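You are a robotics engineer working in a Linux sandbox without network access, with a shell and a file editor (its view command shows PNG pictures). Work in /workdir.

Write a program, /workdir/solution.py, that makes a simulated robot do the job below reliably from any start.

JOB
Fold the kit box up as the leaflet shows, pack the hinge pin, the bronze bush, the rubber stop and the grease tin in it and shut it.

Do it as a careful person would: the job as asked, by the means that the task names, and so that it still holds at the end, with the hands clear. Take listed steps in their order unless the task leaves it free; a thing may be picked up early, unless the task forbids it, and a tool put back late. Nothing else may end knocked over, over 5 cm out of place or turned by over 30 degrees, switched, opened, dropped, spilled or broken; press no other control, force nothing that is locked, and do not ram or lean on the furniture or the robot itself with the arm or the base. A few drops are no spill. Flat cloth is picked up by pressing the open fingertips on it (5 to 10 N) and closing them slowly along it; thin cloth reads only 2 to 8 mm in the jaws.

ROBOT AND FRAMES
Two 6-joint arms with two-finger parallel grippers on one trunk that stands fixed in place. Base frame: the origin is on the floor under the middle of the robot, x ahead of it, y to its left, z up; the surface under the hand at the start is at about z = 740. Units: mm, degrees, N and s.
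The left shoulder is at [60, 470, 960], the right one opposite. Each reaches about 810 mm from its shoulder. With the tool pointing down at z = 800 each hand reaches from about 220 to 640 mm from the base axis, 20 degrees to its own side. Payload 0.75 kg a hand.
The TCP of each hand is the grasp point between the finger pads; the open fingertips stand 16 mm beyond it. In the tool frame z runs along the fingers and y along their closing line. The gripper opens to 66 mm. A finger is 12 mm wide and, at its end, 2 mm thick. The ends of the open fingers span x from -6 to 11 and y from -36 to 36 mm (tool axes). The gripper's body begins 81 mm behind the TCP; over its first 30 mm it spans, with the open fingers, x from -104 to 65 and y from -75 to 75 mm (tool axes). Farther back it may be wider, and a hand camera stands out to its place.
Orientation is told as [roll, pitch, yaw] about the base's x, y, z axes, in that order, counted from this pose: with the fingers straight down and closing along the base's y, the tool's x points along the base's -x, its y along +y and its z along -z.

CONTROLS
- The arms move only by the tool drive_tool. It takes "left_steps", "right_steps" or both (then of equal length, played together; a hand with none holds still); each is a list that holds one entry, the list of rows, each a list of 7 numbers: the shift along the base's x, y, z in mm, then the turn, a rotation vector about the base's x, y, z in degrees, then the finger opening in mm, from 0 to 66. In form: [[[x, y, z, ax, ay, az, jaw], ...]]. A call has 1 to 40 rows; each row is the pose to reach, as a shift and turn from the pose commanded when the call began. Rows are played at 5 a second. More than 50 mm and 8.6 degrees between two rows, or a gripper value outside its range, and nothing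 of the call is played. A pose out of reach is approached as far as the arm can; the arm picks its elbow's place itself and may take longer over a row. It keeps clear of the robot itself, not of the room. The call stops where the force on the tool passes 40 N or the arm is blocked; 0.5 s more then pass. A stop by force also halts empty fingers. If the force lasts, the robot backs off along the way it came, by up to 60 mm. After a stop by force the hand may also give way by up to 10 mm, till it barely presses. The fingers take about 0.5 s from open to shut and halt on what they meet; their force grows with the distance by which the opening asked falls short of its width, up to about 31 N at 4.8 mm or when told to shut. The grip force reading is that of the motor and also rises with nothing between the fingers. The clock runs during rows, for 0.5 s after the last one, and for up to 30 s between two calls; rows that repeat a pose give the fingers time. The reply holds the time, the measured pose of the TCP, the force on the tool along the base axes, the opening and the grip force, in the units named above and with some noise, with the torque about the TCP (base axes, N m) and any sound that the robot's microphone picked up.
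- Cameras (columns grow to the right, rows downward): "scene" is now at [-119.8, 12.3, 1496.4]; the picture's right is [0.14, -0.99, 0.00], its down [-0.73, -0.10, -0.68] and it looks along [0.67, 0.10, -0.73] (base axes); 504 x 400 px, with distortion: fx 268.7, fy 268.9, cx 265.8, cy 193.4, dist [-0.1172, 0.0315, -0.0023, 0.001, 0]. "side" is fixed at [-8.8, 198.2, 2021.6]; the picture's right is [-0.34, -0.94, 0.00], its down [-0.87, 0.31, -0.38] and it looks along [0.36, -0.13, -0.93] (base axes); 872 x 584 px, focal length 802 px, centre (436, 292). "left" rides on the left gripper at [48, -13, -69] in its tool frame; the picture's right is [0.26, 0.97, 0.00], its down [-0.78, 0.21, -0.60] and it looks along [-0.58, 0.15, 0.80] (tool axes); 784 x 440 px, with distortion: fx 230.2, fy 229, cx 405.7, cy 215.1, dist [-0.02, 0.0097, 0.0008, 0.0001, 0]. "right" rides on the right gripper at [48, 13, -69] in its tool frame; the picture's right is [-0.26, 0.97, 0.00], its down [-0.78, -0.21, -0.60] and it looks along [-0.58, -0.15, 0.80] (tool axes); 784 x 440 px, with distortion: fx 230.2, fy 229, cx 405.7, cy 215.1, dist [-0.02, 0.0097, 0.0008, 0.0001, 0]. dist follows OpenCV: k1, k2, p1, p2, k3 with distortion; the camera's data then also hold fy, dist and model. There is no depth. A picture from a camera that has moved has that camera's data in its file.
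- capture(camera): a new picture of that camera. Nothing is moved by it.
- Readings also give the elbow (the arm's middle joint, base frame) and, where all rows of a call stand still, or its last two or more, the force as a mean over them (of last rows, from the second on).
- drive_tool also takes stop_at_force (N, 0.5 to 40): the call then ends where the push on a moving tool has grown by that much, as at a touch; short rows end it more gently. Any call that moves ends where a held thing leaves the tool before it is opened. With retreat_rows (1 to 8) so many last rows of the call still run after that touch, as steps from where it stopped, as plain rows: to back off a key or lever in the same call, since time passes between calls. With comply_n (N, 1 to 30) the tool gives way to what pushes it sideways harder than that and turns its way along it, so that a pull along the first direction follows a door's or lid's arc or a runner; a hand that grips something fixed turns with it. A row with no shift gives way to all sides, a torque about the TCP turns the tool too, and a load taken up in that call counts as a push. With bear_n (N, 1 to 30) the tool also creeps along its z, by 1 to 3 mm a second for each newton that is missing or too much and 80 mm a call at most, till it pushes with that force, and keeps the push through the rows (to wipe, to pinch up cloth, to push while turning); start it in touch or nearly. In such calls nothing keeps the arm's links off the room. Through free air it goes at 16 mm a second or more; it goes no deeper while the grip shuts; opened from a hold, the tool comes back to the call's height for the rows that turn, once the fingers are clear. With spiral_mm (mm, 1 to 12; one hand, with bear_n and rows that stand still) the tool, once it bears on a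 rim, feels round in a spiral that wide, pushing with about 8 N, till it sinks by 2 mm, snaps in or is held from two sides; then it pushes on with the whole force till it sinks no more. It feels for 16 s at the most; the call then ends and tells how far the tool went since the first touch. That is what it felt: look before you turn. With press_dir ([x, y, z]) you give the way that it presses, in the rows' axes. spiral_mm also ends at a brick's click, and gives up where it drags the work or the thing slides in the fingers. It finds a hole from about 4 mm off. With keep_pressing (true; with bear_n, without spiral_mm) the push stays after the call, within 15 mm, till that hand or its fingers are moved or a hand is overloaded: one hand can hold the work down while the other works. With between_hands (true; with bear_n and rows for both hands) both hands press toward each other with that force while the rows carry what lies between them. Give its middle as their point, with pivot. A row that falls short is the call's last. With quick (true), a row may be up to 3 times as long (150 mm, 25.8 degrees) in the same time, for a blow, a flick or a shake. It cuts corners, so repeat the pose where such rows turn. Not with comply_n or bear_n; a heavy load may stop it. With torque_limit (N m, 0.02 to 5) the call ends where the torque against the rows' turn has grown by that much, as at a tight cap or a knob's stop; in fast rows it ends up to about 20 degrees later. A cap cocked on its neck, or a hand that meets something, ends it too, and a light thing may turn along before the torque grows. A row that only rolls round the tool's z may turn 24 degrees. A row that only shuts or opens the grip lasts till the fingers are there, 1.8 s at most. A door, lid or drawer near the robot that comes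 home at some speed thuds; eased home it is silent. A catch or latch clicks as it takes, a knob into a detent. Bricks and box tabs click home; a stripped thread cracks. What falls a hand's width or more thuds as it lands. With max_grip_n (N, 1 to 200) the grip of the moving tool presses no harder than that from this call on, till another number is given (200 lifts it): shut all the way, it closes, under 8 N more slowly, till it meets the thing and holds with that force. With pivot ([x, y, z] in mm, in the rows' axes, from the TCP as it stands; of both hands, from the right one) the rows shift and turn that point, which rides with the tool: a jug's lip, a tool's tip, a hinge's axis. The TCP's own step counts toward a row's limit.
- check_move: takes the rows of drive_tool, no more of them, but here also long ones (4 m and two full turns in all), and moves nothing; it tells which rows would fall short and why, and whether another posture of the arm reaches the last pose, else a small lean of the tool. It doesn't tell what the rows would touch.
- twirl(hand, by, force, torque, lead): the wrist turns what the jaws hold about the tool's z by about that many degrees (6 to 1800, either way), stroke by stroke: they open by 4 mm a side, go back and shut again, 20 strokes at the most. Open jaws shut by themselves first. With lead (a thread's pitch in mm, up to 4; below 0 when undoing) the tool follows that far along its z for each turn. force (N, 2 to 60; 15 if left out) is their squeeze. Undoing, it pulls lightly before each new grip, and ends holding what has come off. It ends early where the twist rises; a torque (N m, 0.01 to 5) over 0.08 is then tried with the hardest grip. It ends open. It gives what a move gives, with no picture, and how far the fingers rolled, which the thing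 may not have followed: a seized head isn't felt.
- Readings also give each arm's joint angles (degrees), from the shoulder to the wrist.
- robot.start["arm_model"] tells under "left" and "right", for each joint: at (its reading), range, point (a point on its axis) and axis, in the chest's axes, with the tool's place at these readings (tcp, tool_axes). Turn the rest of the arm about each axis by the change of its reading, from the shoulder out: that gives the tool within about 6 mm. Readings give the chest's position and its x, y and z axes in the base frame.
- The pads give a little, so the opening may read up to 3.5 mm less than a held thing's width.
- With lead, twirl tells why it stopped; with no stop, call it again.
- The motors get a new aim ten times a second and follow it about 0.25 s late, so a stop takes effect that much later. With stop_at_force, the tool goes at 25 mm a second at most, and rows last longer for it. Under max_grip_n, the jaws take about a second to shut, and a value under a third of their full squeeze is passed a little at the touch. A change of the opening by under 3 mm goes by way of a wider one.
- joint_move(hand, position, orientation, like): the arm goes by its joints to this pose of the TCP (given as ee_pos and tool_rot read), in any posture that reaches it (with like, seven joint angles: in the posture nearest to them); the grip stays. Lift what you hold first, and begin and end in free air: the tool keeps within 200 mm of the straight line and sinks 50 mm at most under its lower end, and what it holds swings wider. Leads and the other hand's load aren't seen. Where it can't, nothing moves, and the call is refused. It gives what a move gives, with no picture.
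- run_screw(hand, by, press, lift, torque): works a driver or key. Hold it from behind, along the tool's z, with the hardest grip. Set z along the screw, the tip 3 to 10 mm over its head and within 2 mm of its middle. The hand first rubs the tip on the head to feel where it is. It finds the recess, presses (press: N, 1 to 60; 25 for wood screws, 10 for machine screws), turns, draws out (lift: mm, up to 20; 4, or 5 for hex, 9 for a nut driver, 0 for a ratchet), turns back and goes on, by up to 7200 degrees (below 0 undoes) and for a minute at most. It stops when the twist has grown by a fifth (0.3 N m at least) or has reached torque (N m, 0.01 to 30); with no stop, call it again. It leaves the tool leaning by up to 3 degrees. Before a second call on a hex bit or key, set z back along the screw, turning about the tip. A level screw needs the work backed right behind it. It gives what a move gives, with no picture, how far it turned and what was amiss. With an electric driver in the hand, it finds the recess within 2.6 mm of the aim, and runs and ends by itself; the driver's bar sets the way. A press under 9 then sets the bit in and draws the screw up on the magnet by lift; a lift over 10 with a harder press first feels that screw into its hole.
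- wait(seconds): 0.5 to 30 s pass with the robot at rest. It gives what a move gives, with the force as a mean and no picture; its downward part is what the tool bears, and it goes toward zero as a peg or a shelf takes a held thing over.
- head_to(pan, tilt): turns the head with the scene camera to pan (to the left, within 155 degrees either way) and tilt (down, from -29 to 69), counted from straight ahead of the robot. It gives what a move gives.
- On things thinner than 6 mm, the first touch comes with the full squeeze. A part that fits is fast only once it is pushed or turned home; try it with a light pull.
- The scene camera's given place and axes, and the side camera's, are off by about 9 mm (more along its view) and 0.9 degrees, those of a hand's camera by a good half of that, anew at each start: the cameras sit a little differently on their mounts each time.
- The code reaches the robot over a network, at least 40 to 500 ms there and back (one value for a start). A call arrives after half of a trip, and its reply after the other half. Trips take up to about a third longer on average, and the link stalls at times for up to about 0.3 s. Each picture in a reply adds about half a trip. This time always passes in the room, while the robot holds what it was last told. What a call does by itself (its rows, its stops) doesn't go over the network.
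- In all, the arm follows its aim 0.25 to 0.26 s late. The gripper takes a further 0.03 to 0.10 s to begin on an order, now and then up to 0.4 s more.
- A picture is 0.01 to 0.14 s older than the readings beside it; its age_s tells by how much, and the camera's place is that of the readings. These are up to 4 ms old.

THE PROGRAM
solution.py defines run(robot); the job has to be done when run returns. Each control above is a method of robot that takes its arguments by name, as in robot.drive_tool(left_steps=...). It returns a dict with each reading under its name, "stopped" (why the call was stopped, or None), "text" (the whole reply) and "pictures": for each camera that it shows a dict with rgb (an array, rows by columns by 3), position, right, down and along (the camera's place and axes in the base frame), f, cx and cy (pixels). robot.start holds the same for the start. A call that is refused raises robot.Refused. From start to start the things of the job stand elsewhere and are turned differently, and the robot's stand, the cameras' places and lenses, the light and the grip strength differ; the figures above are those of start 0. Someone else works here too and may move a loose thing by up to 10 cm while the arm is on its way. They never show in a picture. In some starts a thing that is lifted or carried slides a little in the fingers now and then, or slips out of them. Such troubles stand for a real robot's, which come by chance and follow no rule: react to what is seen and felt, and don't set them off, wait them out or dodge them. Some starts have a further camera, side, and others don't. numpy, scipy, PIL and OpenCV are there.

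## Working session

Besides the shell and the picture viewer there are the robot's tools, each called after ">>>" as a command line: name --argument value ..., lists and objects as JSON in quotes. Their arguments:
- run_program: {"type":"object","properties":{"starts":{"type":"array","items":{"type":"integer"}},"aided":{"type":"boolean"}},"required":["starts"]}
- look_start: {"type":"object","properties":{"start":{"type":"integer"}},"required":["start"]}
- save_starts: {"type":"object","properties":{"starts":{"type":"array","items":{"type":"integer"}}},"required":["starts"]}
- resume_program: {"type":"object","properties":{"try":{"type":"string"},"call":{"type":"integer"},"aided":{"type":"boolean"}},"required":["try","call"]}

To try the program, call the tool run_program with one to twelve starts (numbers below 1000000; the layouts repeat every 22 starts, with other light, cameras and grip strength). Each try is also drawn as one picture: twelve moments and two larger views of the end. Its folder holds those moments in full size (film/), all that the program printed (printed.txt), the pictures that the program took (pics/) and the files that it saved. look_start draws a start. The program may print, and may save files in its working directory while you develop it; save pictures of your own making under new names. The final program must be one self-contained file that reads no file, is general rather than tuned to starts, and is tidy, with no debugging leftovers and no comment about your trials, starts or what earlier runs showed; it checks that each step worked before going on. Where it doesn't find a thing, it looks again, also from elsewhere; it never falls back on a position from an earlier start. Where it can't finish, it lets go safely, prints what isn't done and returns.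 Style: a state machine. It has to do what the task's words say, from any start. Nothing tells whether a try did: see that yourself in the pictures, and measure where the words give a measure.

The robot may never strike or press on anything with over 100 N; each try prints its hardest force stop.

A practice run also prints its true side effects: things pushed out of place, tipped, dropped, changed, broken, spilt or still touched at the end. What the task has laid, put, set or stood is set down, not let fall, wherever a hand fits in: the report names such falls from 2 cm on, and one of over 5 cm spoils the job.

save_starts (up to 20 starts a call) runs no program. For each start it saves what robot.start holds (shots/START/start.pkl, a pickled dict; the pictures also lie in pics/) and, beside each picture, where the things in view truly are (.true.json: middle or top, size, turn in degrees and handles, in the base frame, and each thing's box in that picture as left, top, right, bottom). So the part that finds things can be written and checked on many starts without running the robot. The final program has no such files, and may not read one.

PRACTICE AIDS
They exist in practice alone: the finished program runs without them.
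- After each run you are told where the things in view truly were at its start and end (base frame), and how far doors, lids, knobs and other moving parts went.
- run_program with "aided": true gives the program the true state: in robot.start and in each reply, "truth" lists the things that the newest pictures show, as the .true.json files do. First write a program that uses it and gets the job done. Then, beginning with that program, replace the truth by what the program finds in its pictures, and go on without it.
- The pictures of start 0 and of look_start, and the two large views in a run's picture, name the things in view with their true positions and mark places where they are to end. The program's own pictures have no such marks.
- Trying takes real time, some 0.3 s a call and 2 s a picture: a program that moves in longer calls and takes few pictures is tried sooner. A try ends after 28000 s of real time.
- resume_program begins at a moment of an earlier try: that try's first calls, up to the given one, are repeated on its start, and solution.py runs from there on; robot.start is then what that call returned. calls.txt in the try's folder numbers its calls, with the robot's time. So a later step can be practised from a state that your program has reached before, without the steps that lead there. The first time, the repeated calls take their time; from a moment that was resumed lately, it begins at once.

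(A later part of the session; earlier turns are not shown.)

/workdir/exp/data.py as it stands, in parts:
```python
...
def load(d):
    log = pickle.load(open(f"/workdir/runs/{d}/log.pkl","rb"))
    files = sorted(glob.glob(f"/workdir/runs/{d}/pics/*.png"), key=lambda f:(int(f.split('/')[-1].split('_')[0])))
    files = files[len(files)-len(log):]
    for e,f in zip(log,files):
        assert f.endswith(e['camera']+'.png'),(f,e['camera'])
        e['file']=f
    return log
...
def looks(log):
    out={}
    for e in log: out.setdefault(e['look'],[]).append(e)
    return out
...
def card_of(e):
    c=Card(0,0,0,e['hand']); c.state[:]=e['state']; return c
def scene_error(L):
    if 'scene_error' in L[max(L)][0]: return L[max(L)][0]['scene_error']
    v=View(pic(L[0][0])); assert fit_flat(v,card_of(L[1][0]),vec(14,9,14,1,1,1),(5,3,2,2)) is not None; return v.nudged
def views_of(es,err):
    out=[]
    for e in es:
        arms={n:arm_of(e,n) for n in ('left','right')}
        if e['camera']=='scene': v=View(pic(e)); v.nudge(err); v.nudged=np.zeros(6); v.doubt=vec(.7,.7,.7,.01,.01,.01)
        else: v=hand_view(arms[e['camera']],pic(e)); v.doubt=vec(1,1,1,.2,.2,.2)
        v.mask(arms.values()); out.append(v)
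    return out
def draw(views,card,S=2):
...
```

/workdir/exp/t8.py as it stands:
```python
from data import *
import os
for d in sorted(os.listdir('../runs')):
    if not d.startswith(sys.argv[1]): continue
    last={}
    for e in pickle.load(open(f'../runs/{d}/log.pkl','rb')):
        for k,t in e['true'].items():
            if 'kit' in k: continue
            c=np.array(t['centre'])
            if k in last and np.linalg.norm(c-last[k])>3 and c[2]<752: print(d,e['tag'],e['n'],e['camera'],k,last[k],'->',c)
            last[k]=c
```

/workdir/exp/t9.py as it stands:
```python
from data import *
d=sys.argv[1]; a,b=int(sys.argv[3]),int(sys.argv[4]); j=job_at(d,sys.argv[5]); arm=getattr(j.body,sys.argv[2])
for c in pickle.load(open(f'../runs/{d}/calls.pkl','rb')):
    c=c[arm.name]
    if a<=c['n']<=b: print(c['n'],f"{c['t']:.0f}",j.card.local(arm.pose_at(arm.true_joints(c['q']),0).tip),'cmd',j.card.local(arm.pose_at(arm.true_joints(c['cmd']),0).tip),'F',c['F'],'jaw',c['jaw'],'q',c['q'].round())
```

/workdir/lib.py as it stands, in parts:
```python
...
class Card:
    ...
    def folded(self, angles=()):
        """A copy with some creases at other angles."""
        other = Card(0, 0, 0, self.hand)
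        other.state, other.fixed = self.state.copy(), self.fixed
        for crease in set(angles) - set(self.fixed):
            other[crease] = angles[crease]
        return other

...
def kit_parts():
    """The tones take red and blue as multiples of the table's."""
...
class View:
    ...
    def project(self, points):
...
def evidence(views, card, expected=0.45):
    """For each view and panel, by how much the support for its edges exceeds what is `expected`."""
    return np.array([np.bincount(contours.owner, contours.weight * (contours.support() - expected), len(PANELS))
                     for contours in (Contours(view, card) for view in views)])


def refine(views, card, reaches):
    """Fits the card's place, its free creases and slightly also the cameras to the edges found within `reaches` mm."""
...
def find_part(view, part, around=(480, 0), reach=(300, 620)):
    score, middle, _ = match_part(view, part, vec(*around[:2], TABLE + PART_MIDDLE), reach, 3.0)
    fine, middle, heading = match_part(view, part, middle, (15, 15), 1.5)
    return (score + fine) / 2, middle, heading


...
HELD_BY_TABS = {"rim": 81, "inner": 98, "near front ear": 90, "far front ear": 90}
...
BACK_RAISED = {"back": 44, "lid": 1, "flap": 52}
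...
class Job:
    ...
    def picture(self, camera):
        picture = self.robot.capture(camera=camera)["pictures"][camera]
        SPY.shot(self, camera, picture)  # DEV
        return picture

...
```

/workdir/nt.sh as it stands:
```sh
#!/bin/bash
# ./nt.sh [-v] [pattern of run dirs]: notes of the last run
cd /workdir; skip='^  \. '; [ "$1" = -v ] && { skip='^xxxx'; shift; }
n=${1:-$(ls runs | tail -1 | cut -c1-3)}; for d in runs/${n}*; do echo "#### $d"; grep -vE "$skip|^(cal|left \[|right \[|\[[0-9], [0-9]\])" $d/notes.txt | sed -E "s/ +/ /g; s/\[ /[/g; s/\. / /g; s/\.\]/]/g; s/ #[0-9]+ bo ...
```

```bash
cd /workdir && grep -h -A3 "^grasp" runs/054_start36/notes.txt | cut -c1-200; grep -n "hipipa0\|bawaup0" runs/054_start36/notes.txt; for d in runs/05[234]*; do echo -n "$d "; grep "^grasp" $d/notes.txt | grep " 18 " | tr '\n' ';'; echo; done; cd exp; python3 t9.py 054_start36 right 594 606 hipipa0; python3 t8.py 054 | cut -c1-130
```

```text
grasp right [171.   0.  13.] [181.3   0.   13. ] 18 16.6
  . !604: stopped in row 3 (right hand): the held thing left the tool
TROUBLE stopped in row 3 (right hand): the held thing left the tool; the commanded pose is now the
PART 62 hinge pin 0.93 [ 315.2 -118.9  750. ] [554.0, -429.0, 750.0]
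80:== bawaup0@574 424,-33,1 back=41 flap=51
85:== hipipa0@595 424,-33,1 
runs/052_start22 grasp [221.9   0.   13. ] [180.8   0.   13. ] 18 17.3;
runs/052_start23 
runs/052_start27 grasp [ 40.5 -30.    0. ] [  1.1 -30.    0. ] 18 17.2;
runs/052_start32 grasp [46.9  0.  13. ] [178.1   0.   13. ] 18 17.2;
runs/053_start23 grasp right [265.2   0.    0. ] [-0.1  0.   0. ] 18 17.1;
runs/053_start24 grasp right [235.8   0.    0. ] [0.8 0.  0. ] 18 17.2;
runs/053_start25 grasp right [-34.9   0.   13. ] [177.9   0.   13. ] 18 17.1;
runs/053_start26 grasp right [113.3   0.    0. ] [180.   0.   0.] 18 17.2;grasp right [181.1   0.    0. ] [0.4 0.  0. ] 18 17.2;
runs/053_start27 grasp right [ 40.5 -30.    0. ] [ -0.5 -30.    0. ] 18 17.2;
runs/053_start28 grasp right [258.   0.   0.] [-2.2  0.   0. ] 18 17.3;
runs/053_start29 grasp right [81.6  0.  13. ] [179.8   0.   13. ] 18 0.0;grasp right [261.   0.  13.] [179.8   0.   13. ] 18 17.3;
runs/053_start31 grasp right [105.3   0.   13. ] [177.2   0.   13. ] 18 17.3;
runs/054_start30 grasp right [204.   0.  13.] [178.2   0.   13. ] 18 17.2;grasp right [197.1   0.    0. ] [-1.3  0.   0. ] 18 17.2;
runs/054_start33 grasp right [115.3   0.   13. ] [183.6   0.   13. ] 18 17.2;
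runs/054_start34 
runs/054_start35 grasp right [199.9   0.   13. ] [183.6   0.   13. ] 18 17.0;
runs/054_start36 grasp right [171.   0.  13.] [181.3   0.   13. ] 18 16.6;
runs/054_start37 grasp right [186.6   0.   13. ] [180.   0.  13.] 18 17.2;
runs/054_start38 grasp right [48.2  0.  13. ] [182.2   0.   13. ] 18 17.1;
runs/054_start39 grasp right [261.   0.  13.] [178.3   0.   13. ] 18 17.1;
runs/054_start40 grasp right [78.  0. 13.] [178.7   0.   13. ] 18 17.2;grasp right [139.5   0.   13. ] [178.7   0.   13. ] 18 17.2;
runs/054_start41 grasp right [40.5  0.  13. ] [181.3   0.   13. ] 18 17.1;
runs/054_start42 grasp right [234.6   0.   13. ] [182.7   0.   13. ] 18 17.1;
runs/054_start43 grasp right [78.6  0.  13. ] [179.4   0.   13. ] 18 17.1;
596 1150 [ 133.  -381.4   81.7] cmd [ 139.  -384.3   90.6] F [-14.8  -2.1   1. ] jaw 65.9 q [ 11.  43.  68. -11.  76.  23.]
598 1152 [ 131.5 -385.6   64.8] cmd [ 133.6 -389.2   69.3] F [2.7 1.6 3.4] jaw 46.1 q [ 10.  44.  70. -11.  73.  23.]
599 1154 [ 131.5 -385.8    9. ] cmd [ 134.  -389.1   14.3] F [ 1.7 -0.1  4.4] jaw 46.1 q [ 10.  49.  71. -12.  67.  25.]
600 1155 [ 129.6 -386.6    6.2] cmd [ 135.8 -388.8   19. ] F [ 9.3  2.7 -1.3] jaw 46.1 q [ 10.  49.  72. -12.  66.  25.]
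601 1156 [ 127.4 -388.3    6.5] cmd [ 139.4 -388.3   24.3] F [-3.2  0.4 -3.8] jaw 46.1 q [ 10.  49.  72. -12.  67.  25.]
602 1157 [ 131.7 -388.2    9.3] cmd [ 139.2 -388.2   19.9] F [-8.9 -1.3 -0.2] jaw 46.1 q [ 10.  49.  71. -12.  67.  24.]
603 1158 [ 133.1 -388.4   10.7] cmd [ 137.9 -389.1   13.9] F [-11.7  -1.2   4.6] jaw 16.6 q [ 10.  49.  71. -12.  67.  24.]
604 1160 [ 133.7 -390.1   24.7] cmd [ 141.7 -388.1   45.8] F [-2.1 -0.9  2.1] jaw 0.0 q [ 10.  48.  71. -12.  69.  24.]
605 1163 [ 133.8 -390.    24.6] cmd [ 141.2 -389.2   38.3] F [-4.  -1.   2.1] jaw 0.0 q [ 10.  48.  71. -12.  69.  24.]
606 1165 [ 133.4 -377.2   85. ] cmd [ 144.2 -372.5  113.6] F [-0.6  0.4 -6. ] jaw 12.0 q [ 11.  43.  66. -11.  78.  23.]
054_start30 romafo0 57 right bronze bush [ 468. -264.  750.] -> [ 539. -299.  750.]
054_start30 hipipa0 644 scene hinge pin [ 432. -327.  750.] -> [ 388. -154.  750.]
054_start35 romafo0 57 left rubber stop [362. 298. 750.] -> [388. 355. 750.]
054_start38 romafo0 56 right bronze bush [ 405. -274.  750.] -> [ 466. -310.  750.]
054_start39 brbupa0 651 scene bronze bush [ 276. -284.  750.] -> [ 365. -174.  750.]
054_start39 grtipa0 705 scene grease tin [366. 317. 750.] -> [416. 340. 750.]
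054_start39 grtipa1 722 scene grease tin [416. 340. 750.] -> [421. 284. 750.]
054_start40 romafo0 56 left rubber stop [401. 284. 750.] -> [407. 346. 750.]
054_start40 hipipa0 590 scene hinge pin [ 489. -408.  750.] -> [ 415. -213.  750.]
054_start40 rustpa0 645 scene rubber stop [407. 346. 750.] -> [403. 281. 750.]
054_start41 grtipa0 660 scene grease tin [583. 248. 750.] -> [638. 217. 750.]
054_start43 romafo0 56 left rubber stop [322. 239. 750.] -> [372. 354. 750.]
054_start43 brbupa0 608 scene bronze bush [ 336. -355.  750.] -> [ 282. -354.  750.]
```

```bash
cd /workdir/exp && cat > t15.py <<'P'
from data import *
d=sys.argv[1]; k=int(sys.argv[2]); L=looks(load(d)); vs=views_of(L[k],scene_error(L)); part=[p for p in kit_parts() if sys.argv[3] in p.name][0]
ims=[]
for v,e in zip(vs,L[k]):
    s,m,h=find_part(v,part); print(e['camera'],round(s,2),m,round(h))
    im=v.picture['rgb'][...,::-1].copy(); cv2.circle(im,tuple(int(x) for x in v.project(m[None])[0]),22,(0,0,255),1)
    ims.append(cv2.copyMakeBorder(im,0,440-im.shape[0],0,784-im.shape[1],0))
cv2.imwrite('../pics/m.png',np.vstack(ims))
P
python3 t15.py 054_start36 62 pin
```

```text
scene 0.64 [ 672.9 -144.6  750. ] -84
left 0.91 [ 316.6 -118.6  750. ] -89
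right 0.83 [ 314.1 -106.4  750. ] -89
```

View /workdir/pics/m.png

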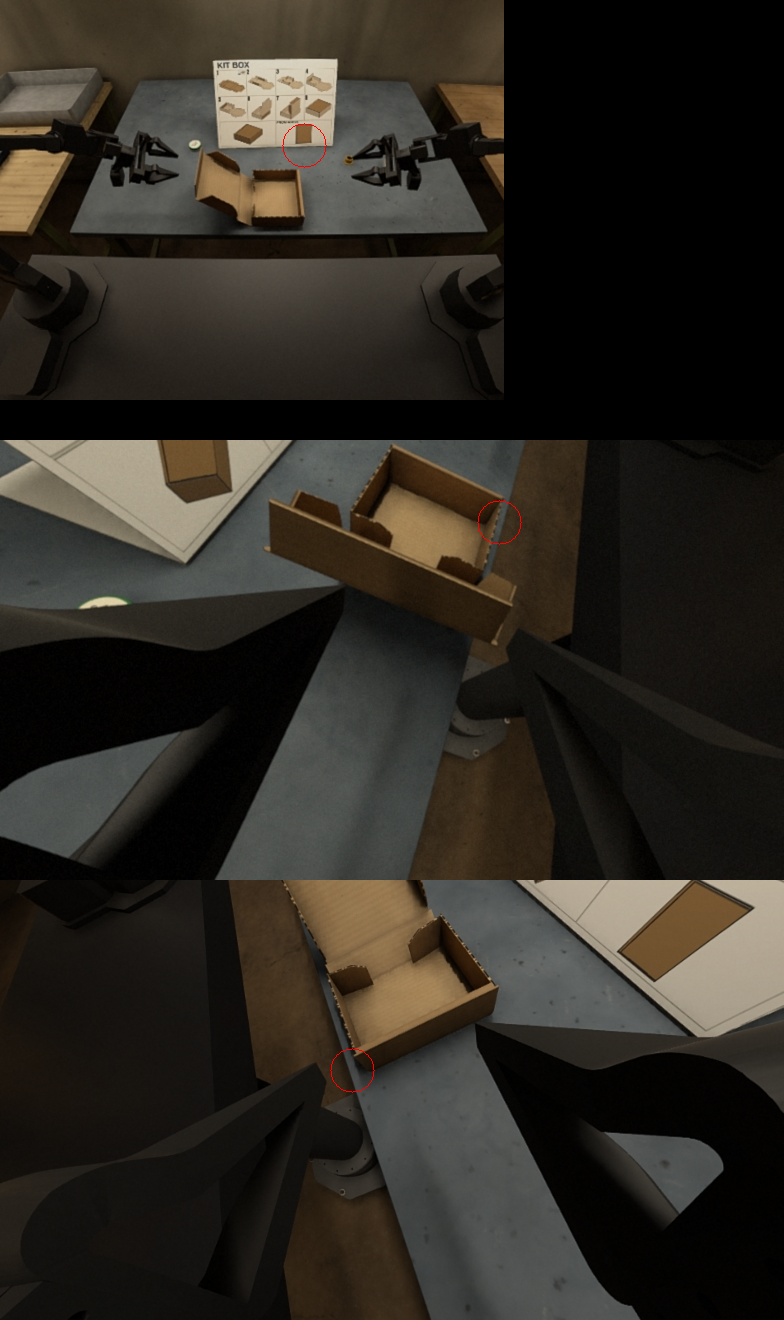

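```bash
cd /workdir && ./nt.sh 054_start33 | sed -n '/brbupa0/,$p' | cut -c1-170; ./nt.sh 054_start35 | sed -n '/fawiin0/,/hipipa0/p' | cut -c1-170;  ./nt.sh 054_start30 | sed -n '/newiin0/,/bawaup0/p' | cut -c1-170; ./nt.sh 054_start39 | sed -n '/newiin0/,/bawaup0/p' | cut -c1-170
```

```text
== brbupa0@632 413,-40,4 
grasp left [-57.1 0 0 ] [323.7 0 0 ] 34 33.1
TROUBLE injected stop@top [75.1 178.2 196.5]
== rustpa0@650 414,-40,4 back=0
grasp left [35.3 0 0 ] [323.6 0 0 ] 52 51.0
SEE 71 [0.2 0.9 0.1] [(310, 1)] back:0/7 lid:7/-2
== rustpa1@668 414,-40,4 lid=7
grasp left [160 -10 0] [283.7 -10 0 ] 46 44.2
SEE 74 [0.2 1.6 0.1] [(307, 1)] lid:7/-2
== grtipa0@688 414,-40,4 fw=94
SEE 75 [0.1 1.8 0 ] [(174, 1)] lid:7/-2
SEE 76 [0.9 1.6 0.1] [(54, 1), (92, 1)] back:0/29
lowered [-47 75 1] j61 m[0 -1 -3]  417,-41,4 back=29
bent [-17 79 0] j0 m[0 0 0]  417,-41,4 
tucked [-14 54 1] j0 m[1 -4 1]  417,-41,4 
pressed [-27 49 4] j0 m[4 -2 3]  417,-41,4 
SEE 77 [0.4 1.3 0 ] [(106, 0), (109, 0), (212, 1), (257, 1)] back:0/29 lid:0/-39 flap:81/72 far wing:86/96
== lish0@706 416,-39,4 lid=0 flap=81 nw=91 fw=86
SEE 78 [0.8 2.7 0 ] [(159, 1)] flap:81/72
pressed [-25 49 1] j0 m[1 0 3]  417,-41,4 
SEE 79 [0.3 2 0.1] [(112, 0), (87, 0), (268, 1), (280, 1)] back:0/29 lid:0/-39 far wing:85/96
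== lish1@751 416,-38,4 flap=77
SEE 80 [0.1 2.6 0 ] [(158, 1)] flap:80/72
pressed [-25 50 2] j0 m[2 0 3]  417,-41,4 
SEE 81 [0.6 1.9 0 ] [(112, 0), (142, 1), (113, 0), (280, 1)] back:0/29 lid:0/-39 far wing:85/96
== lish2@767 416,-38,4 
STOP at lish3
END t=1478 real=1715  417,-41,4 back=29 ffe=90 fw=96 flap=72 front=90 inner=98 lid=-39 nfe=90 nw=95 rim=81
== fawiin0@556 407,-47,2 fw=96
!597: stopped in row 7 (right hand): the force on the tool passed its limit at 40 N (the readings are from after the stop)
TROUBLE stopped in row 7 (right hand): the force on the tool passed its limit at 40 N (the reading
== bawaup0@589 407,-43,3 
gripped 22 [205 24 -2] j2 m[-2 1 -1]  408,-39,3 flap=50 inner=98 lid=3
top [-15 211 1] j2 m[1 -2 6]  407,-37,3 back=91 flap=-13
TROUBLE injected at top
SEE 65 [0.9 1.7 0.1] [(248, 1), (162, 0)] flap:20/1 far wing:104/97
== bawaup1@605 404,-40,3 back=39 flap=20 fw=104
SEE 66 [0.3 1.7 0 ] [(168, 1)] flap:11/1
gripped 22 [161 145 -1] j2 m[-1 0 0]  406,-39,3 back=40 ffe=90 flap=19 front=90
top [-22 222 -1] j2 m[-1 5 -5]  407,-38,3 TILT 2 back=91 flap=-16
flap [125 138 -1] j2 m[-1 0 -1]  407,-38,3 back=38 flap=106
== bawaup2@627 405,-39,4 flap=53 fw=95
grasp right [199.9 0 13 ] [183.6 0 13 ] 18 17.0
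== hipipa0@649 405,-39,4 
== newiin0@516 403,-50,-4 nw=97
over 20 [-96 12 0] j66 m[2 1 1]  402,-51,-4 fw=164 nw=97
== fawiin0@547 403,-51,-3 fw=98
gripped 22 [204 25 -1] j2 m[-1 2 -3]  403,-49,-4 flap=49 inner=99 lid=3
top [-18 217 -2] j2 m[-2 1 0]  403,-47,-4 TILT 3 back=90 fs=89 flap=-15
flap [128 140 0] j2 m[0 -3 -3]  403,-47,-4 back=40 flap=104
SEE 61 [-1.1 1.3 0 ] [(235, 1), (138, 0)] flap:0/52 near wing:103/96 far wing:112/98
== bawaup0@578 403,-46,-3 back=44 flap=0 nw=103 fw=112
== newiin0@472 407,-48,-1 nw=97
over 20 [-97 12 0] j66 m[3 0 1]  405,-52,-1 fw=164 nw=96
== fawiin0@506 406,-49,-1 fw=97
gripped 22 [204 23 0] j2 m[0 2 -1]  405,-50,-1 flap=50 lid=2
top [-19 218 -1] j2 m[-1 1 -1]  406,-49,-1 TILT 3 back=89 flap=-15
flap [128 139 0] j2 m[0 -3 -2]  406,-48,-1 back=40 flap=104
SEE 58 [0.8 2.2 0.1] [(233, 1), (133, 0)] flap:0/52 near wing:104/96 far wing:123/98
== bawaup0@536 407,-45,-1 back=44 flap=0 nw=104 fw=123
```

```bash
cd /workdir && ./nt.sh 054_start30 | sed -n '/bawaup0/,/hipipa0/p' | cut -c1-170; ./nt.sh 054_start39 | sed -n '/bawaup0/,/hipipa0/p' | cut -c1-170; grep -h -B1 "== bawaup0" runs/05[34]*/notes.txt | grep -v '^--' | cut -c1-150; cat exp/t13.py exp/t5.py
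```

```text
== bawaup0@578 403,-46,-3 back=44 flap=0 nw=103 fw=112
SEE 62 [0.9 0.5 0 ] [(64, 1)] flap:0/52 far wing:110/98
SEE 63 [-1 0.7 0.1] [(-15, 0), (-18, 0), (227, 1), (178, 1)] flap:104/52
== fllo1@599 398,-120,-3 flap=104 nw=97 fw=108
SEE 64 [0.8 1.5 0.1] [(119, 1)] flap:104/52
SEE 65 [0.9 1.3 0.1] [(241, 1)] flap:108/52
== bowire1@615 412,-54,-2 flap=108 fbe=93 fw=103
grasp right [204 0 13] [178.2 0 13 ] 18 17.2
TROUBLE injected pin@top [-1.5 -108.4 74.4]
SEE 67 [0.8 1.6 0.2] [(243, 1)] flap:103/52
== hipipa0@629 412,-48,-1 flap=103
== bawaup0@536 407,-45,-1 back=44 flap=0 nw=104 fw=123
SEE 59 [-1.2 0.6 0.2] [(53, 1)] flap:0/52 near wing:104/96 far wing:123/98
SEE 60 [-7.9 -1.2 0.4] [(-10, 0), (-7, 0), (46, 0), (129, 0)] flap:0/52 near side:100/91 far side:81/90 far wing:124/98
== fllo1@557 400,-122,0 back=48 lid=4 ns=100 nbe=91 nw=99 fs=81 fbe=103
SEE 61 [0.7 2.1 0.1] [(97, 1)] flap:0/52
SEE 62 [-1.1 0.1 0.1] [(192, 1)] flap:0/52 far wing:118/98
== bowire2@572 410,-52,-2 back=45 lid=-1 ns=92 nbe=98 nw=97 fs=91 fbe=97 fw=118
SEE 63 [-1.2 0.4 0.4] [(56, 1)] flap:0/52 far wing:118/98
SEE 64 [-3.1 -1.4 0.2] [(-11, 0), (-8, 0), (178, 1), (41, 0)] flap:100/52 near back ear:82/97
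== fllo2@586 406,-134,-1 front=92 flap=100 ns=94 nbe=82 fs=88 fw=95
SEE 65 [0.2 1.6 0.3] [(116, 1)] flap:100/52 near back ear:82/97
SEE 66 [-1.1 1.6 0.1] [(247, 1)] flap:100/52
== bowire3@601 412,-51,-2 front=88 nbe=100 fs=90
grasp right [261 0 13] [178.3 0 13 ] 18 17.1
SEE 69 [0.9 1.7 0 ] [(245, 1)] flap:100/52
== hipipa0@615 412,-51,-2 ns=92 fw=98
flap [126. 141.   2.] j2 m[ 2. -1. -3.] #693 box 407,51,179 back=40 flap=104
== bawaup0@681 405,51,-0 back=42 lid=3 flap=58
flap [127. 141.  -2.] j2 m[-1. -1. -3.] #567 box 415,38,177 back=40 flap=105
== bawaup0@556 416,26,-4 back=42 lid=3 flap=53
SEE 66 [-0.6  1.9  0.2] [(231, 1), (122, 0)] flap:59/53
== bawaup0@608 416,-40,-2 back=42 lid=3 flap=59
flap [126. 140.   1.] j2 m[ 1. -1. -2.] #683 box 405,52,-179 back=41 flap=103
== bawaup0@672 411,46,0 back=39 lid=3 flap=51
flap [127. 139.   0.] j2 m[ 0. -2. -2.] #599 box 423,33,179 back=40 flap=104
== bawaup0@584 418,33,-1 back=41 lid=3 flap=50
TROUBLE stopped in row 8 (left hand): the force on the tool passed its limit at 40 N (the readings
== bawaup0@573 425,44,-2 
flap [128. 140.  -0.] j2 m[-0. -2. -3.] #625 box 405,-55,-1 back=40 flap=104
== bawaup0@614 409,-46,-0 back=41 lid=3 flap=51
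flap [128. 142.  -0.] j2 m[-0. -3. -5.] #541 box 422,-34,-2 back=41 flap=103
== bawaup0@530 427,-33,-3 back=43 flap=50
SEE 61 [-1.1  1.3  0. ] [(235, 1), (138, 0)] flap:0/52 near wing:103/96 far wing:112/98
== bawaup0@578 403,-46,-3 back=44 flap=0 nw=103 fw=112
flap [127. 143.  -1.] j2 m[-1. -2. -6.] #600 box 414,-41,4 back=42 flap=103
== bawaup0@589 414,-39,4 back=43 flap=56
TROUBLE stopped in row 7 (right hand): the force on the tool passed its limit at 40 N (the reading
== bawaup0@589 407,-43,3 
flap [126. 142.  -1.] j2 m[-1. -1. -4.] #585 box 421,-37,1 back=40 flap=104
== bawaup0@574 424,-33,1 back=41 flap=51
flap [128. 142.  -0.] j2 m[-0. -3. -5.] #554 box 420,-42,0 back=41 flap=103
== bawaup0@542 424,-43,0 back=43 flap=51
flap [128. 142.  -1.] j2 m[-1. -3. -4.] #582 box 411,-40,3 back=40 flap=104 inner=99
== bawaup0@571 419,-38,2 back=42 flap=52
SEE 58 [-0.8  2.2 -0.1] [(233, 1), (133, 0)] flap:0/52 near wing:104/96 far wing:123/98
== bawaup0@536 407,-45,-1 back=44 flap=0 nw=104 fw=123
flap [127. 141.   0.] j2 m[ 0. -2. -4.] #565 box 416,-51,-2 back=40 flap=103
== bawaup0@554 417,-43,-1 back=41 lid=3 flap=51
flap [128. 146.   1.] j2 m[ 1. -2. -8.] #578 box 408,-47,1 back=44 flap=102
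== bawaup0@565 409,-45,1 back=42 lid=3 flap=49
flap [127. 141.  -1.] j2 m[-1. -1. -4.] #570 box 421,-34,2 back=41 flap=103
== bawaup0@559 424,-34,3 back=42 flap=52
flap [128. 145.   1.] j2 m[ 1. -3. -8.] #566 box 416,-41,-1 back=43 flap=101 inner=99
== bawaup0@551 414,-39,-1 back=42 lid=3 flap=53
from data import *
rows=[]
for d in sys.argv[1:]:
    L=looks(load(d)); err=scene_error(L)
    k=max(k for k in L if L[k][0]['tag']=='lish0'); c=card_of(L[k][0]).folded(FRONT_LOCKED); c.fixed=tuple(HELD_BY_TABS); vs=views_of(L[k],err)
    r=track(vs,c.folded(LID_SHUT)); tr=truth_of(L[k],r.card)[0]; print(c.state[:3],r.card.state.round(),'\n',tr.state.round(),[v.nudged for v in vs]); rows.append(draw(vs,r.card,1))
cv2.imwrite('../pics/m.png',np.vstack(rows))
from data import *
L=looks(load(sys.argv[1])); err=scene_error(L); rows=[]
for k in map(int,sys.argv[2:]):
    vs=views_of(L[k],err); g=card_of(L[k][0]); tr,_=truth_of(L[k],g); s=track(vs,g)
    print(k,L[k][0]['tag'],'guess',g.state.round(),'\n got',s.card.state.round(),'\n true',tr.state.round()); print(evidence(vs,s.card).round(),evidence(vs,tr).round())
    rows.append(draw(vs,s.card,1))
cv2.imwrite('/workdir/pics/m.png',np.vstack(rows))
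```

```bash
cd /workdir/exp && python3 t9.py 054_start35 right 590 599 bawaup0;  python3 t9.py 054_start35 left 594 598 bawaup0; python3 t5.py 054_start30 61; python3 - <<'P'
from data import *
L=looks(load('054_start30')); vs=views_of(L[61],scene_error(L)); g=card_of(L[61][0]).folded(BACK_RAISED); g.fixed=tuple(HELD_BY_TABS)
refine(vs,g,(16,8,4,2)); print(g.state.round())
for a in range(0,125,8): print(a, evidence(vs,g.folded({'flap':a})).sum(1).round(), evidence(vs,g.folded({'flap':a}))[:,6].round())
cv2.imwrite('/workdir/pics/m.png',np.vstack([draw(vs,g.folded({'flap':a}),1) for a in (52,0)]))
P
```

```text
590 1369 [  0.3 -29.5  98.2] cmd [  4.4 -25.  108.4] F [-6.3 -5.6  2. ] jaw 0.0 q [36. 31. 95. 49. 43.  3.]
594 1375 [ 0.8 18.5 10.7] cmd [ 4.9 25.2 20.1] F [-6.9 -6.2  4.4] jaw 0.0 q [40. 45. 87. 55. 36. -2.]
595 1376 [ 2.5 18.7 10. ] cmd [ -9.4  10.7 -13.6] F [ 2.1  0.  25.2] jaw 0.0 q [40. 45. 87. 55. 35. -3.]
596 1379 [ 2.6 18.3  9.6] cmd [ -9.4  10.7 -13.6] F [ 2.1  0.8 25.1] jaw 0.0 q [40. 45. 87. 55. 35. -3.]
597 1381 [ 1.8 20.6 10.1] cmd [ -9.4  10.7 -13.6] F [3.3 2.6 3.1] jaw 0.0 q [40. 45. 87. 56. 35. -3.]
598 1384 [ 2.  19.9  9.8] cmd [ -9.4  10.7 -13.6] F [-0.4  0.3  1.4] jaw 0.0 q [40. 46. 87. 55. 35. -3.]
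599 1388 [16.1 -3.4 98.5] cmd [  6.1 -13.4  84.9] F [ 8.1  6.  -4.2] jaw 11.8 q [37. 33. 91. 52. 39. -0.]
594 1375 [ -2.4 345.9  97.9] cmd [  0.6 346.2 100.8] F [-0.1 -1.3  1.3] jaw 50.0 q [ 14.   6. 141.  87.  23. -66.]
595 1376 [ -2.5 346.   97.8] cmd [  0.6 346.2 100.8] F [-0.9 -0.4  1. ] jaw 50.0 q [ 14.   6. 141.  87.  23. -66.]
596 1379 [ -0.4 296.8  18.5] cmd [  4.8 289.6  24.9] F [-3.8  2.9  6.4] jaw 50.0 q [  24.   25.  138.  130.   25. -103.]
597 1381 [  1.4 276.6  24.9] cmd [  4.  279.5  34.6] F [-0.6  1.5  4.5] jaw 1.9 q [  28.   24.  136.  131.   23. -101.]
598 1384 [-21.7 307.7  75.7] cmd [-17.9 308.5  88.5] F [ 6.  -3.7 -6.6] jaw 13.7 q [ 24.  10. 143. 111.  21. -84.]
61 bawaup0 guess [402. -51.  -3.  91.  81.  98.   0.   0.  24.  92.  90.  97.  96.  91.  90.  95.  98.] 
 got [403. -46.  -3.  89.  80.  95.   0.   0.  76.  92.  90.  99. 100.  90.  90.  96. 101.] 
 true [404. -47.  -3.  90.  81.  98.  42.   0.  52.  92.  90.  97.  96.  91.  90.  95.  98.]
[[  0.   1.   8.   5.   0.  -1.  -7.  16.   0.   2. -11.   8.   0.   1.  -4.]
 [ -0.   0.   0.   3.  -7.  -2.   0.  11.   0.   8.   0.  12.   0.   7.  -3.]
 [  0.  32.  25.   3.   0.  -1. -11.  15.   0.   7.  -5.  16.   0.   6.   3.]] [[ 0.  1.  8.  3.  4.  1.  8. 16.  0.  2. 15.  7.  0.  0.  7.]
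 [ 0.  0.  0.  3.  0.  1. 19. 11.  0.  8.  4. 12.  0.  7. 10.]
 [ 0. 31. 25.  3.  3.  1.  0. 15.  0.  9.  9. 16.  0. 10.  0.]]
[403. -45.  -3.  89.  81.  98.  43.   3.  50.  92.  90.  98.  99.  90.  90.  95. 102.]
0 [ 56.  47. 119.] [-7. 17.  0.]
8 [ 57.  15. 119.] [ -6. -16.   0.]
16 [ 57.  12. 119.] [ -6. -18.   0.]
24 [ 59.  10. 119.] [ -4. -23.   0.]
32 [ 63.  23. 119.] [  0. -12.   0.]
40 [ 70.  16. 119.] [  7. -16.   0.]
48 [ 70.   9. 119.] [  7. -11.   0.]
56 [ 68.   4. 119.] [  5. -17.   0.]
64 [ 63.  -6. 119.] [  0. -30.   0.]
72 [ 63. -10. 119.] [ -0. -33.   0.]
80 [ 62.  -3. 119.] [ -0. -25.   0.]
88 [ 63.  -3. 119.] [ -0. -26.   0.]
96 [ 63.   1. 119.] [  0. -24.   0.]
104 [ 63.   1. 119.] [  1. -24.   0.]
112 [ 63.   1. 119.] [  2. -24.   0.]
120 [ 62.   3. 119.] [  0. -20.   0.]
```

View /workdir/pics/m.png

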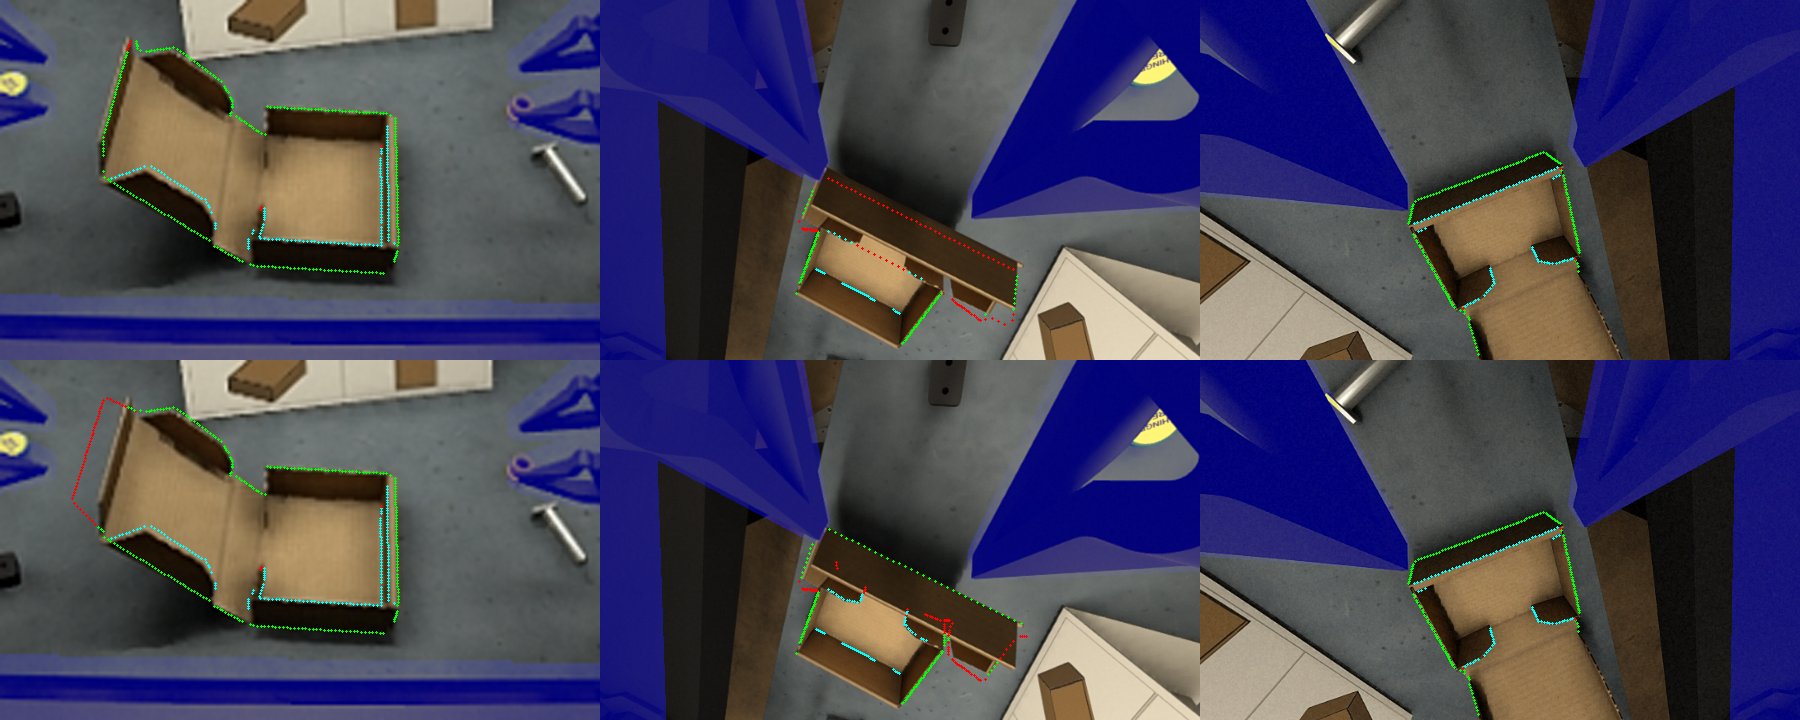

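```bash
cd /workdir && cat exp/t2.py exp/t11.py src/30_sight.py
```

```text
from data import *
def expect(tag,i):
    t=tag[:-1]; nf={'ne':'near','fa':'far'}.get(t[:2])
    if t=='frwalo': return [{}, FRONT_RAISED, RIM_CREASED, FRONT_LOCKED][i]
    if t=='lish': return [{}, dict(back=90,lid=65), LID_SHUT][i]
    if i>=0: return {}
    if t[2:]=='silo': return {nf+' side':19}
    if t[2:]=='wilo': return {nf+' wing':21}
    if t=='inlo': return dict(inner=12)
    if t=='fllo': return dict(flap=21)
    if t[2:]=='siup': return {nf+' side':82,nf+' front ear':-30,nf+' back ear':-30}
    if t[2:]=='baea': return {nf+' back ear':97}
    if t[2:]=='frea': return {nf+' front ear':87}
    if t[2:]=='wiin': return {nf+' wing':97}
    if t=='bawaup': return dict(back=44,lid=1,flap=52)
    return {}
for d in sys.argv[1:]:
    L=looks(load(d)); err=scene_error(L); ks=[k for k in sorted(L) if L[k][0]['frame_error'] and L[k][0]['camera']=='scene' and len(L[k])>1]; card=card_of(L[ks[0]][0]); P=[]; T=[]; print('###',d); last=card.folded()
    for k in ks:
        es=L[k]; tag=es[0]['tag'] or 'xx'
        same=[q for q in ks if L[q][0]['tag']==es[0]['tag']]; ex=expect(tag,-1 if k==same[-1] else same.index(k))
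        tr,known=truth_of(es,last); last=tr; vs=views_of(es,err); t=time.time()
        if np.abs(tr.state[:3]-card.state[:3]).max()>14: card.state[:3]=es[0]['state'][:3]
        R=[track(vs,g) for g in [card]+([card.folded(ex)] if ex else [])]; T.append(time.time()-t)
        card=max(R,key=lambda r:r[1])[0]; P.append(card.state[:3]-tr.state[:3])
        bad=' '.join(f"{n}:{card[n]:.0f}/{tr[n]:.0f}" for n in sorted(known) if abs(card[n]-tr[n])>4)
        if bad or np.abs(P[-1]).max()>2.5: print(k,tag,P[-1],[round(r[1]) for r in R],f"{T[-1]:.1f}s",bad)
    print(np.mean(P,0),np.std(P,0),f"time {sum(T):.0f} max {max(T):.1f}")
from data import *
import os
tiles=[]
for d in sorted(os.listdir('../runs')):
    if d[:3] not in sys.argv[1:]: continue
    L=looks(load(d)); err=scene_error(L); out=[]; seen=set()
    for k,es in L.items():
        e=es[0]; parts=[p for p in kit_parts() if short(p.name+' packed')==e['tag'][:-1]]
        if not parts or e['camera']=='scene' or e['tag'] in seen: continue
        seen.add(e['tag']); p=parts[0]; t=e['true'].get(p.name)
        if not t: continue
        j=J(); j.frame_error=e['frame_error']; at=to_own(j,*t['centre'][:2],t['yaw']); v=views_of(es[:1],err)[0]
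        s,m,h=find_part(v,p,at,(130,130)); out.append(f"{p.name.split()[1]} {s:.2f} {(turn(UP*-at[2])@(m-at)*LEVEL)[:2].round().astype(int)} {wrap(h-at[2],180) if p.length>p.width else 0:.0f}")
        if 'pin' in p.name:
            c=v.project(vec(*at[:2],750)); tiles.append(cv2.getRectSubPix(v.picture['rgb'][...,::-1].copy(),(200,200),tuple(c)))
    print(d,' | '.join(out))
tiles+=[tiles[0]*0]*(-len(tiles)%6)
cv2.imwrite('../pics/m.png',np.vstack([np.hstack(tiles[i:i+6]) for i in range(0,len(tiles),6)]))


# ---------------------------------------------------------------- seeing

FINGER_OUTLINE = (((14.6, 11.45, -10), (9.3, 0.4, 16)), ((9.3, 0, 16), (-1, 0, 16)), ((-1, 0, 16), (-13.05, 3.1, -20)))


class View:
    """A picture with its camera, whose place can be corrected."""

    def __init__(self, picture):
        self.picture = picture
        self.eye = np.array(picture["position"], float)
        axes = np.stack([picture[k] for k in ("right", "down", "along")], 1)
        self.axes = Rotation.from_matrix(axes).as_matrix()
        self.doubt, self.nudged = vec(1, 1, 1, 0.2, 0.2, 0.2), np.zeros(6)
        self.rgb = cv2.GaussianBlur(np.asarray(picture["rgb"], np.float32), (0, 0), 0.7)
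        self.light = self.rgb.mean(2)
        self.tan = self.rgb[..., 0] - self.rgb[..., 2]
        self.hue = self.tan / (self.light + 10)
        self.robot = np.zeros(self.light.shape, np.float32)

    def nudge(self, by):
        self.eye, self.axes, self.nudged = self.eye + by[:3], turn(by[3:]) @ self.axes, self.nudged + by

    def mask(self, arms):
        """Marks what the robot itself hides."""
        for piece in [PLINTH] + [piece for arm in arms for piece in arm_pieces(arm)]:
            pixels = self.project(piece[(piece - self.eye) @ self.axes[:, 2] > 5])
            if len(pixels) and np.linalg.norm(piece - self.eye, axis=1).min() > 16:
                cv2.fillConvexPoly(self.robot, cv2.convexHull(pixels.round().astype(np.int32)), 1)
        self.robot = cv2.dilate(self.robot, np.ones((7, 7)))

    def project(self, points):
        c = self.picture
        local = (points - self.eye) @ self.axes
        depth = np.maximum(local[..., 2], 0.35 * np.hypot(local[..., 0], local[..., 1]) + 1e-6)
        x, y = local[..., 0] / depth, local[..., 1] / depth
        k1, k2, p1, p2, k3 = c.get("dist", np.zeros(5))
        r = x * x + y * y
        bulge = 1 + r * (k1 + r * (k2 + r * k3))
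        x, y = x * bulge + 2 * p1 * x * y + p2 * (r + 2 * x * x), y * bulge + p1 * (r + 2 * y * y) + 2 * p2 * x * y
        return np.stack([c["cx"] + c["f"] * x, c["cy"] + c.get("fy", c["f"]) * y], -1)

    def shows(self, pixels):
        return ((pixels > 2) & (pixels < vec(*self.light.shape[::-1]) - 3)).all(-1) & (sample(self.robot, pixels) == 0)

    def across(self, points, along, outward):
        """Pixels of edge points and the unit normals of the edges in the picture."""
        pixels = self.project(points)
        tangent = self.project(points + 0.1 * along) - pixels
        normals = unit(tangent[:, ::-1] * vec(1, -1) + 1e-12)
        sense = ((self.project(points + 0.1 * outward) - pixels) * normals).sum(1)
        return pixels, normals * np.where(sense < 0, -1, 1)[:, None]

    def slopes(self, points, normals):
        """Pixels across each edge per mm that its point moves, and per unit that the camera is nudged."""
        pixels = self.project(points)
        per_mm = np.stack([((self.project(points + 0.1 * e) - pixels) * normals).sum(1) * 10 for e in np.eye(3)], 1)
        return per_mm, -np.hstack([per_mm, np.cross(points - self.eye, per_mm) * RAD])

    def from_above(self, xs, ys, height):
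        """The picture laid on a level plane, rows along x; also which cells it shows."""
        grid = np.stack(np.broadcast_arrays(xs[:, None], ys[None, :], height), -1)
        pixels = self.project(grid).astype(np.float32)
        return cv2.remap(self.rgb, pixels[..., 0], pixels[..., 1], cv2.INTER_LINEAR), self.shows(pixels)


def peaks(response, offsets, weight=1.0):
    """Sub-pixel offset and height of the best peak in each row."""
    inner = response[:, 1:-1]
    tops = (inner >= response[:, :-2]) & (inner >= response[:, 2:])
    score = (response * weight)[:, 1:-1] * tops
    best, rows = score.argmax(1) + 1, np.arange(len(response))
    a, b, c = response[rows, best - 1], response[rows, best], response[rows, best + 1]
    shift = np.clip(0.5 * (a - c) / (a - 2 * b + c - 1e-9), -1, 1)
    return offsets[best] + shift * (offsets[1] - offsets[0]), score.max(1)


def fit_flat(view, card, doubt, reaches):
    """Moves the camera until the flat card's outline fits. Gives the fit's information matrix or None."""
    points, outward, _ = card.edges()
    beside = np.isfinite(card.hits(view.eye, points + 6 * outward)).any(0)
    points, outward = points[~beside], outward[~beside]
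    points[:, 2] += np.where(((view.eye - points) * outward).sum(1) > 0, -HALF, HALF)
    along = np.cross(UP, outward)
    pixels, normals = view.across(points, along, outward)
    shown = view.shows(pixels)
    if shown.sum() < 40:
        return None
    lit = cv2.erode(view.light, np.ones((5, 5))) > 0.22 * np.percentile(view.light, 85)
    hue, axes = np.where(lit, cv2.blur(view.hue, (3, 3)), np.nan), view.axes

    def contrast(tilt):
        view.axes = turn(tilt) @ axes
        moved = view.project(points[shown])
        return np.nansum(np.clip(sample(hue, moved - 6 * normals[shown]) - sample(hue, moved + 6 * normals[shown]), -0.5, 0.5))

    tilt = max((axes @ vec(a, b, 0) for a, b in product(range(-6, 7), repeat=2)), key=contrast)
    view.axes = axes
    view.nudge(np.r_[0, 0, 0, tilt])
    for reach in reaches:
        pixels, normals = view.across(points, along, outward)
        offsets = np.arange(-reach - 3, reach + 3.1, 0.5)
        line = pixels[:, None] + normals[:, None] * offsets[:, None]
        tan, light, tint = (sample(image, line) for image in (view.tan, view.light, view.hue))
        plain = (tint[:, :-12] - tint[:, 12:] > 0.25) & (light[:, 12:] > 0.25 * light[:, :-12])
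        found, strength = peaks(tan[:, 5:-7] - tan[:, 7:-5], offsets[6:-6], plain)
        good = view.shows(pixels) & (strength > 4)
        if good.sum() < 40:
            return None
        slope, step, scale = view.slopes(points[good], normals[good])[1], np.zeros(6), reach
        for _ in range(6):
            weight = 1 / (1 + ((found[good] - slope @ step) / scale) ** 2)
            information = slope.T @ (slope * weight[:, None])
            step = np.linalg.solve(information + np.diag(doubt ** -2), slope.T @ (weight * found[good]) - view.nudged / doubt ** 2)
            scale = max(0.6, reach / 8, scale / 2)
        view.nudge(step)
    close = np.abs(found[good] - slope @ step) < 0.8
    return information if close.sum() > max(40, 0.7 * good.sum()) else None


def fit_mount(arm, pictures):
    """Shift and turn of the hand camera on its mount, from the open fingers in its pictures; with information."""
    view = View(dict(pictures[0], rgb=np.mean([p["rgb"] for p in pictures], 0)))
    view.eye, view.axes = arm.mount
    points, along = [], []
    for s in (1, -1):
        for ends in FINGER_OUTLINE:
            a, b = (np.array(ends) + vec(0, 33, 0)) * vec(1, s, 1)
            points += [a + (b - a) * part for part in np.linspace(0.15, 0.85, 9)]
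            along += [unit(b - a) * s] * 9
    points, along = np.array(points), np.array(along)
    outward = np.cross(unit(points - view.eye), along)
    normals = view.across(points, along, outward)[1]
    shifts = np.stack(np.meshgrid(*[np.arange(-18, 18.1, 1.2)] * 3), -1).reshape(-1, 1, 3)
    pixels, shade = view.project(points - shifts), np.log(np.clip(view.light, 10, 80))
    total = np.r_[shifts[(sample(shade, pixels + 4 * normals) - sample(shade, pixels - 4 * normals)).sum(1).argmax(), 0], 0, 0, 0]
    view.nudge(total)
    prior = vec(4, 4, 5, 0.3, 0.3, 0.3) ** -2
    for reach in (8, 5, 3, 3):
        pixels, normals = view.across(points, along, outward)
        offsets = np.arange(-reach - 1, reach + 1.1, 0.5)
        light = sample(view.light, pixels[:, None] + normals[:, None] * offsets[:, None])
        found = peaks(light[:, 4:] - light[:, :-4], offsets[2:-2])[0]
        slope, step = view.slopes(points, normals)[1], np.zeros(6)
        for scale in (reach, 2, 1):
            weight = 1 / (1 + ((found - slope @ step) / scale) ** 2)
            information = slope.T @ (slope * weight[:, None]) + np.diag(prior)
            step = np.linalg.solve(information, slope.T @ (weight * found) - prior * total)
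        view.nudge(step)
        total += step
    return total, information


def hand_view(arm, picture):
    """The view of a hand camera, placed as well as the arm's errors are known."""
    view = View(picture)
    axes = view.axes @ Rotation.from_matrix(arm.mount[1]).as_matrix().T
    view.joints = arm.solve(Pose(view.eye + axes @ (TIP - arm.mount[0]), axes, 0))
    tcp, true_axes = arm.chain(arm.true_joints(view.joints))[2:]
    view.eye = tcp + true_axes @ (arm.mount[0] + arm.mount_error[:3])
    view.axes = true_axes @ turn(arm.mount_error[3:]) @ axes.T @ view.axes
    return view


ERROR_DOUBT = vec(1, 1, 1, 2, 2, 2, 0.01, 0.2, 0.2, 0.25, 0.25, 0.25, 0.01, 0.1, 0.15, 0.5, 0.5, 0.5)


def calibrate(arms, pictures, card):
    """Finds both arms' errors and the card's place from hand pictures of the flat card.

    Gives the number of pictures that fitted for each arm."""
    size = 24 * len(arms) + 3
    fixed, pull, rows, counts = np.zeros((size, size)), np.zeros(size), [], []
    fixed[-3:, -3:] = np.diag(vec(20, 20, 3) ** -2)
    for index, arm in enumerate(arms):
        joints, mount = slice(24 * index, 24 * index + 18), slice(24 * index + 18, 24 * index + 24)
        fixed[joints, joints] = np.diag(ERROR_DOUBT ** -2)
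        pull[joints] = -arm.errors / ERROR_DOUBT ** 2
        arm.mount_error, fixed[mount, mount] = fit_mount(arm, pictures[arm])
        counts.append(0)
        for picture in pictures[arm]:
            view = hand_view(arm, picture)
            eye, axes = view.eye, view.axes
            information = fit_flat(view, card, vec(15, 15, 15, 3, 3, 3), (20, 10, 5, 3, 3))
            if information is None:
                continue
            points, spins, _, tool = arm.chain(arm.true_joints(view.joints))
            slope = np.zeros((6, size))
            slope[:, joints] = np.vstack([np.cross(spins, eye - points).T * RAD, spins.T]) @ arm.error_basis(view.joints)
            slope[:, mount] = np.kron(np.eye(2), tool)
            slope[0, -3] = slope[1, -2] = -1
            slope[:, -1] = -np.r_[np.cross(UP, eye - card.at(0, 0, 0)) * RAD, UP]
            spread = np.linalg.inv(information + 1e-4 * np.eye(6)) + np.diag(vec(0.7, 0.7, 0.5, 0.15, 0.15, 0.15) ** 2)
            rows.append((slope, np.r_[view.eye - eye, rotvec(view.axes @ axes.T)], np.linalg.inv(spread)))
            counts[-1] += 1
    trust = np.ones(len(rows))
    for _ in range(5):
        found = np.linalg.solve(fixed + sum(t * a.T @ w @ a for t, (a, _, w) in zip(trust, rows)),
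                                pull + sum(t * a.T @ w @ b for t, (a, b, w) in zip(trust, rows)))
        trust = [1 / (1 + (a @ found - b) @ w @ (a @ found - b) / 20) for a, b, w in rows]
    for a, b, w in rows: note("cal", (a @ found - b).round(1), round((a @ found - b) @ w @ (a @ found - b), 1))  # DEV
    for index, arm in enumerate(arms):
        arm.errors = arm.errors + found[24 * index:24 * index + 18]
        arm.mount_error = arm.mount_error + found[24 * index + 18:24 * index + 24]
    card.state[:3] += found[-3:]
    return counts
```

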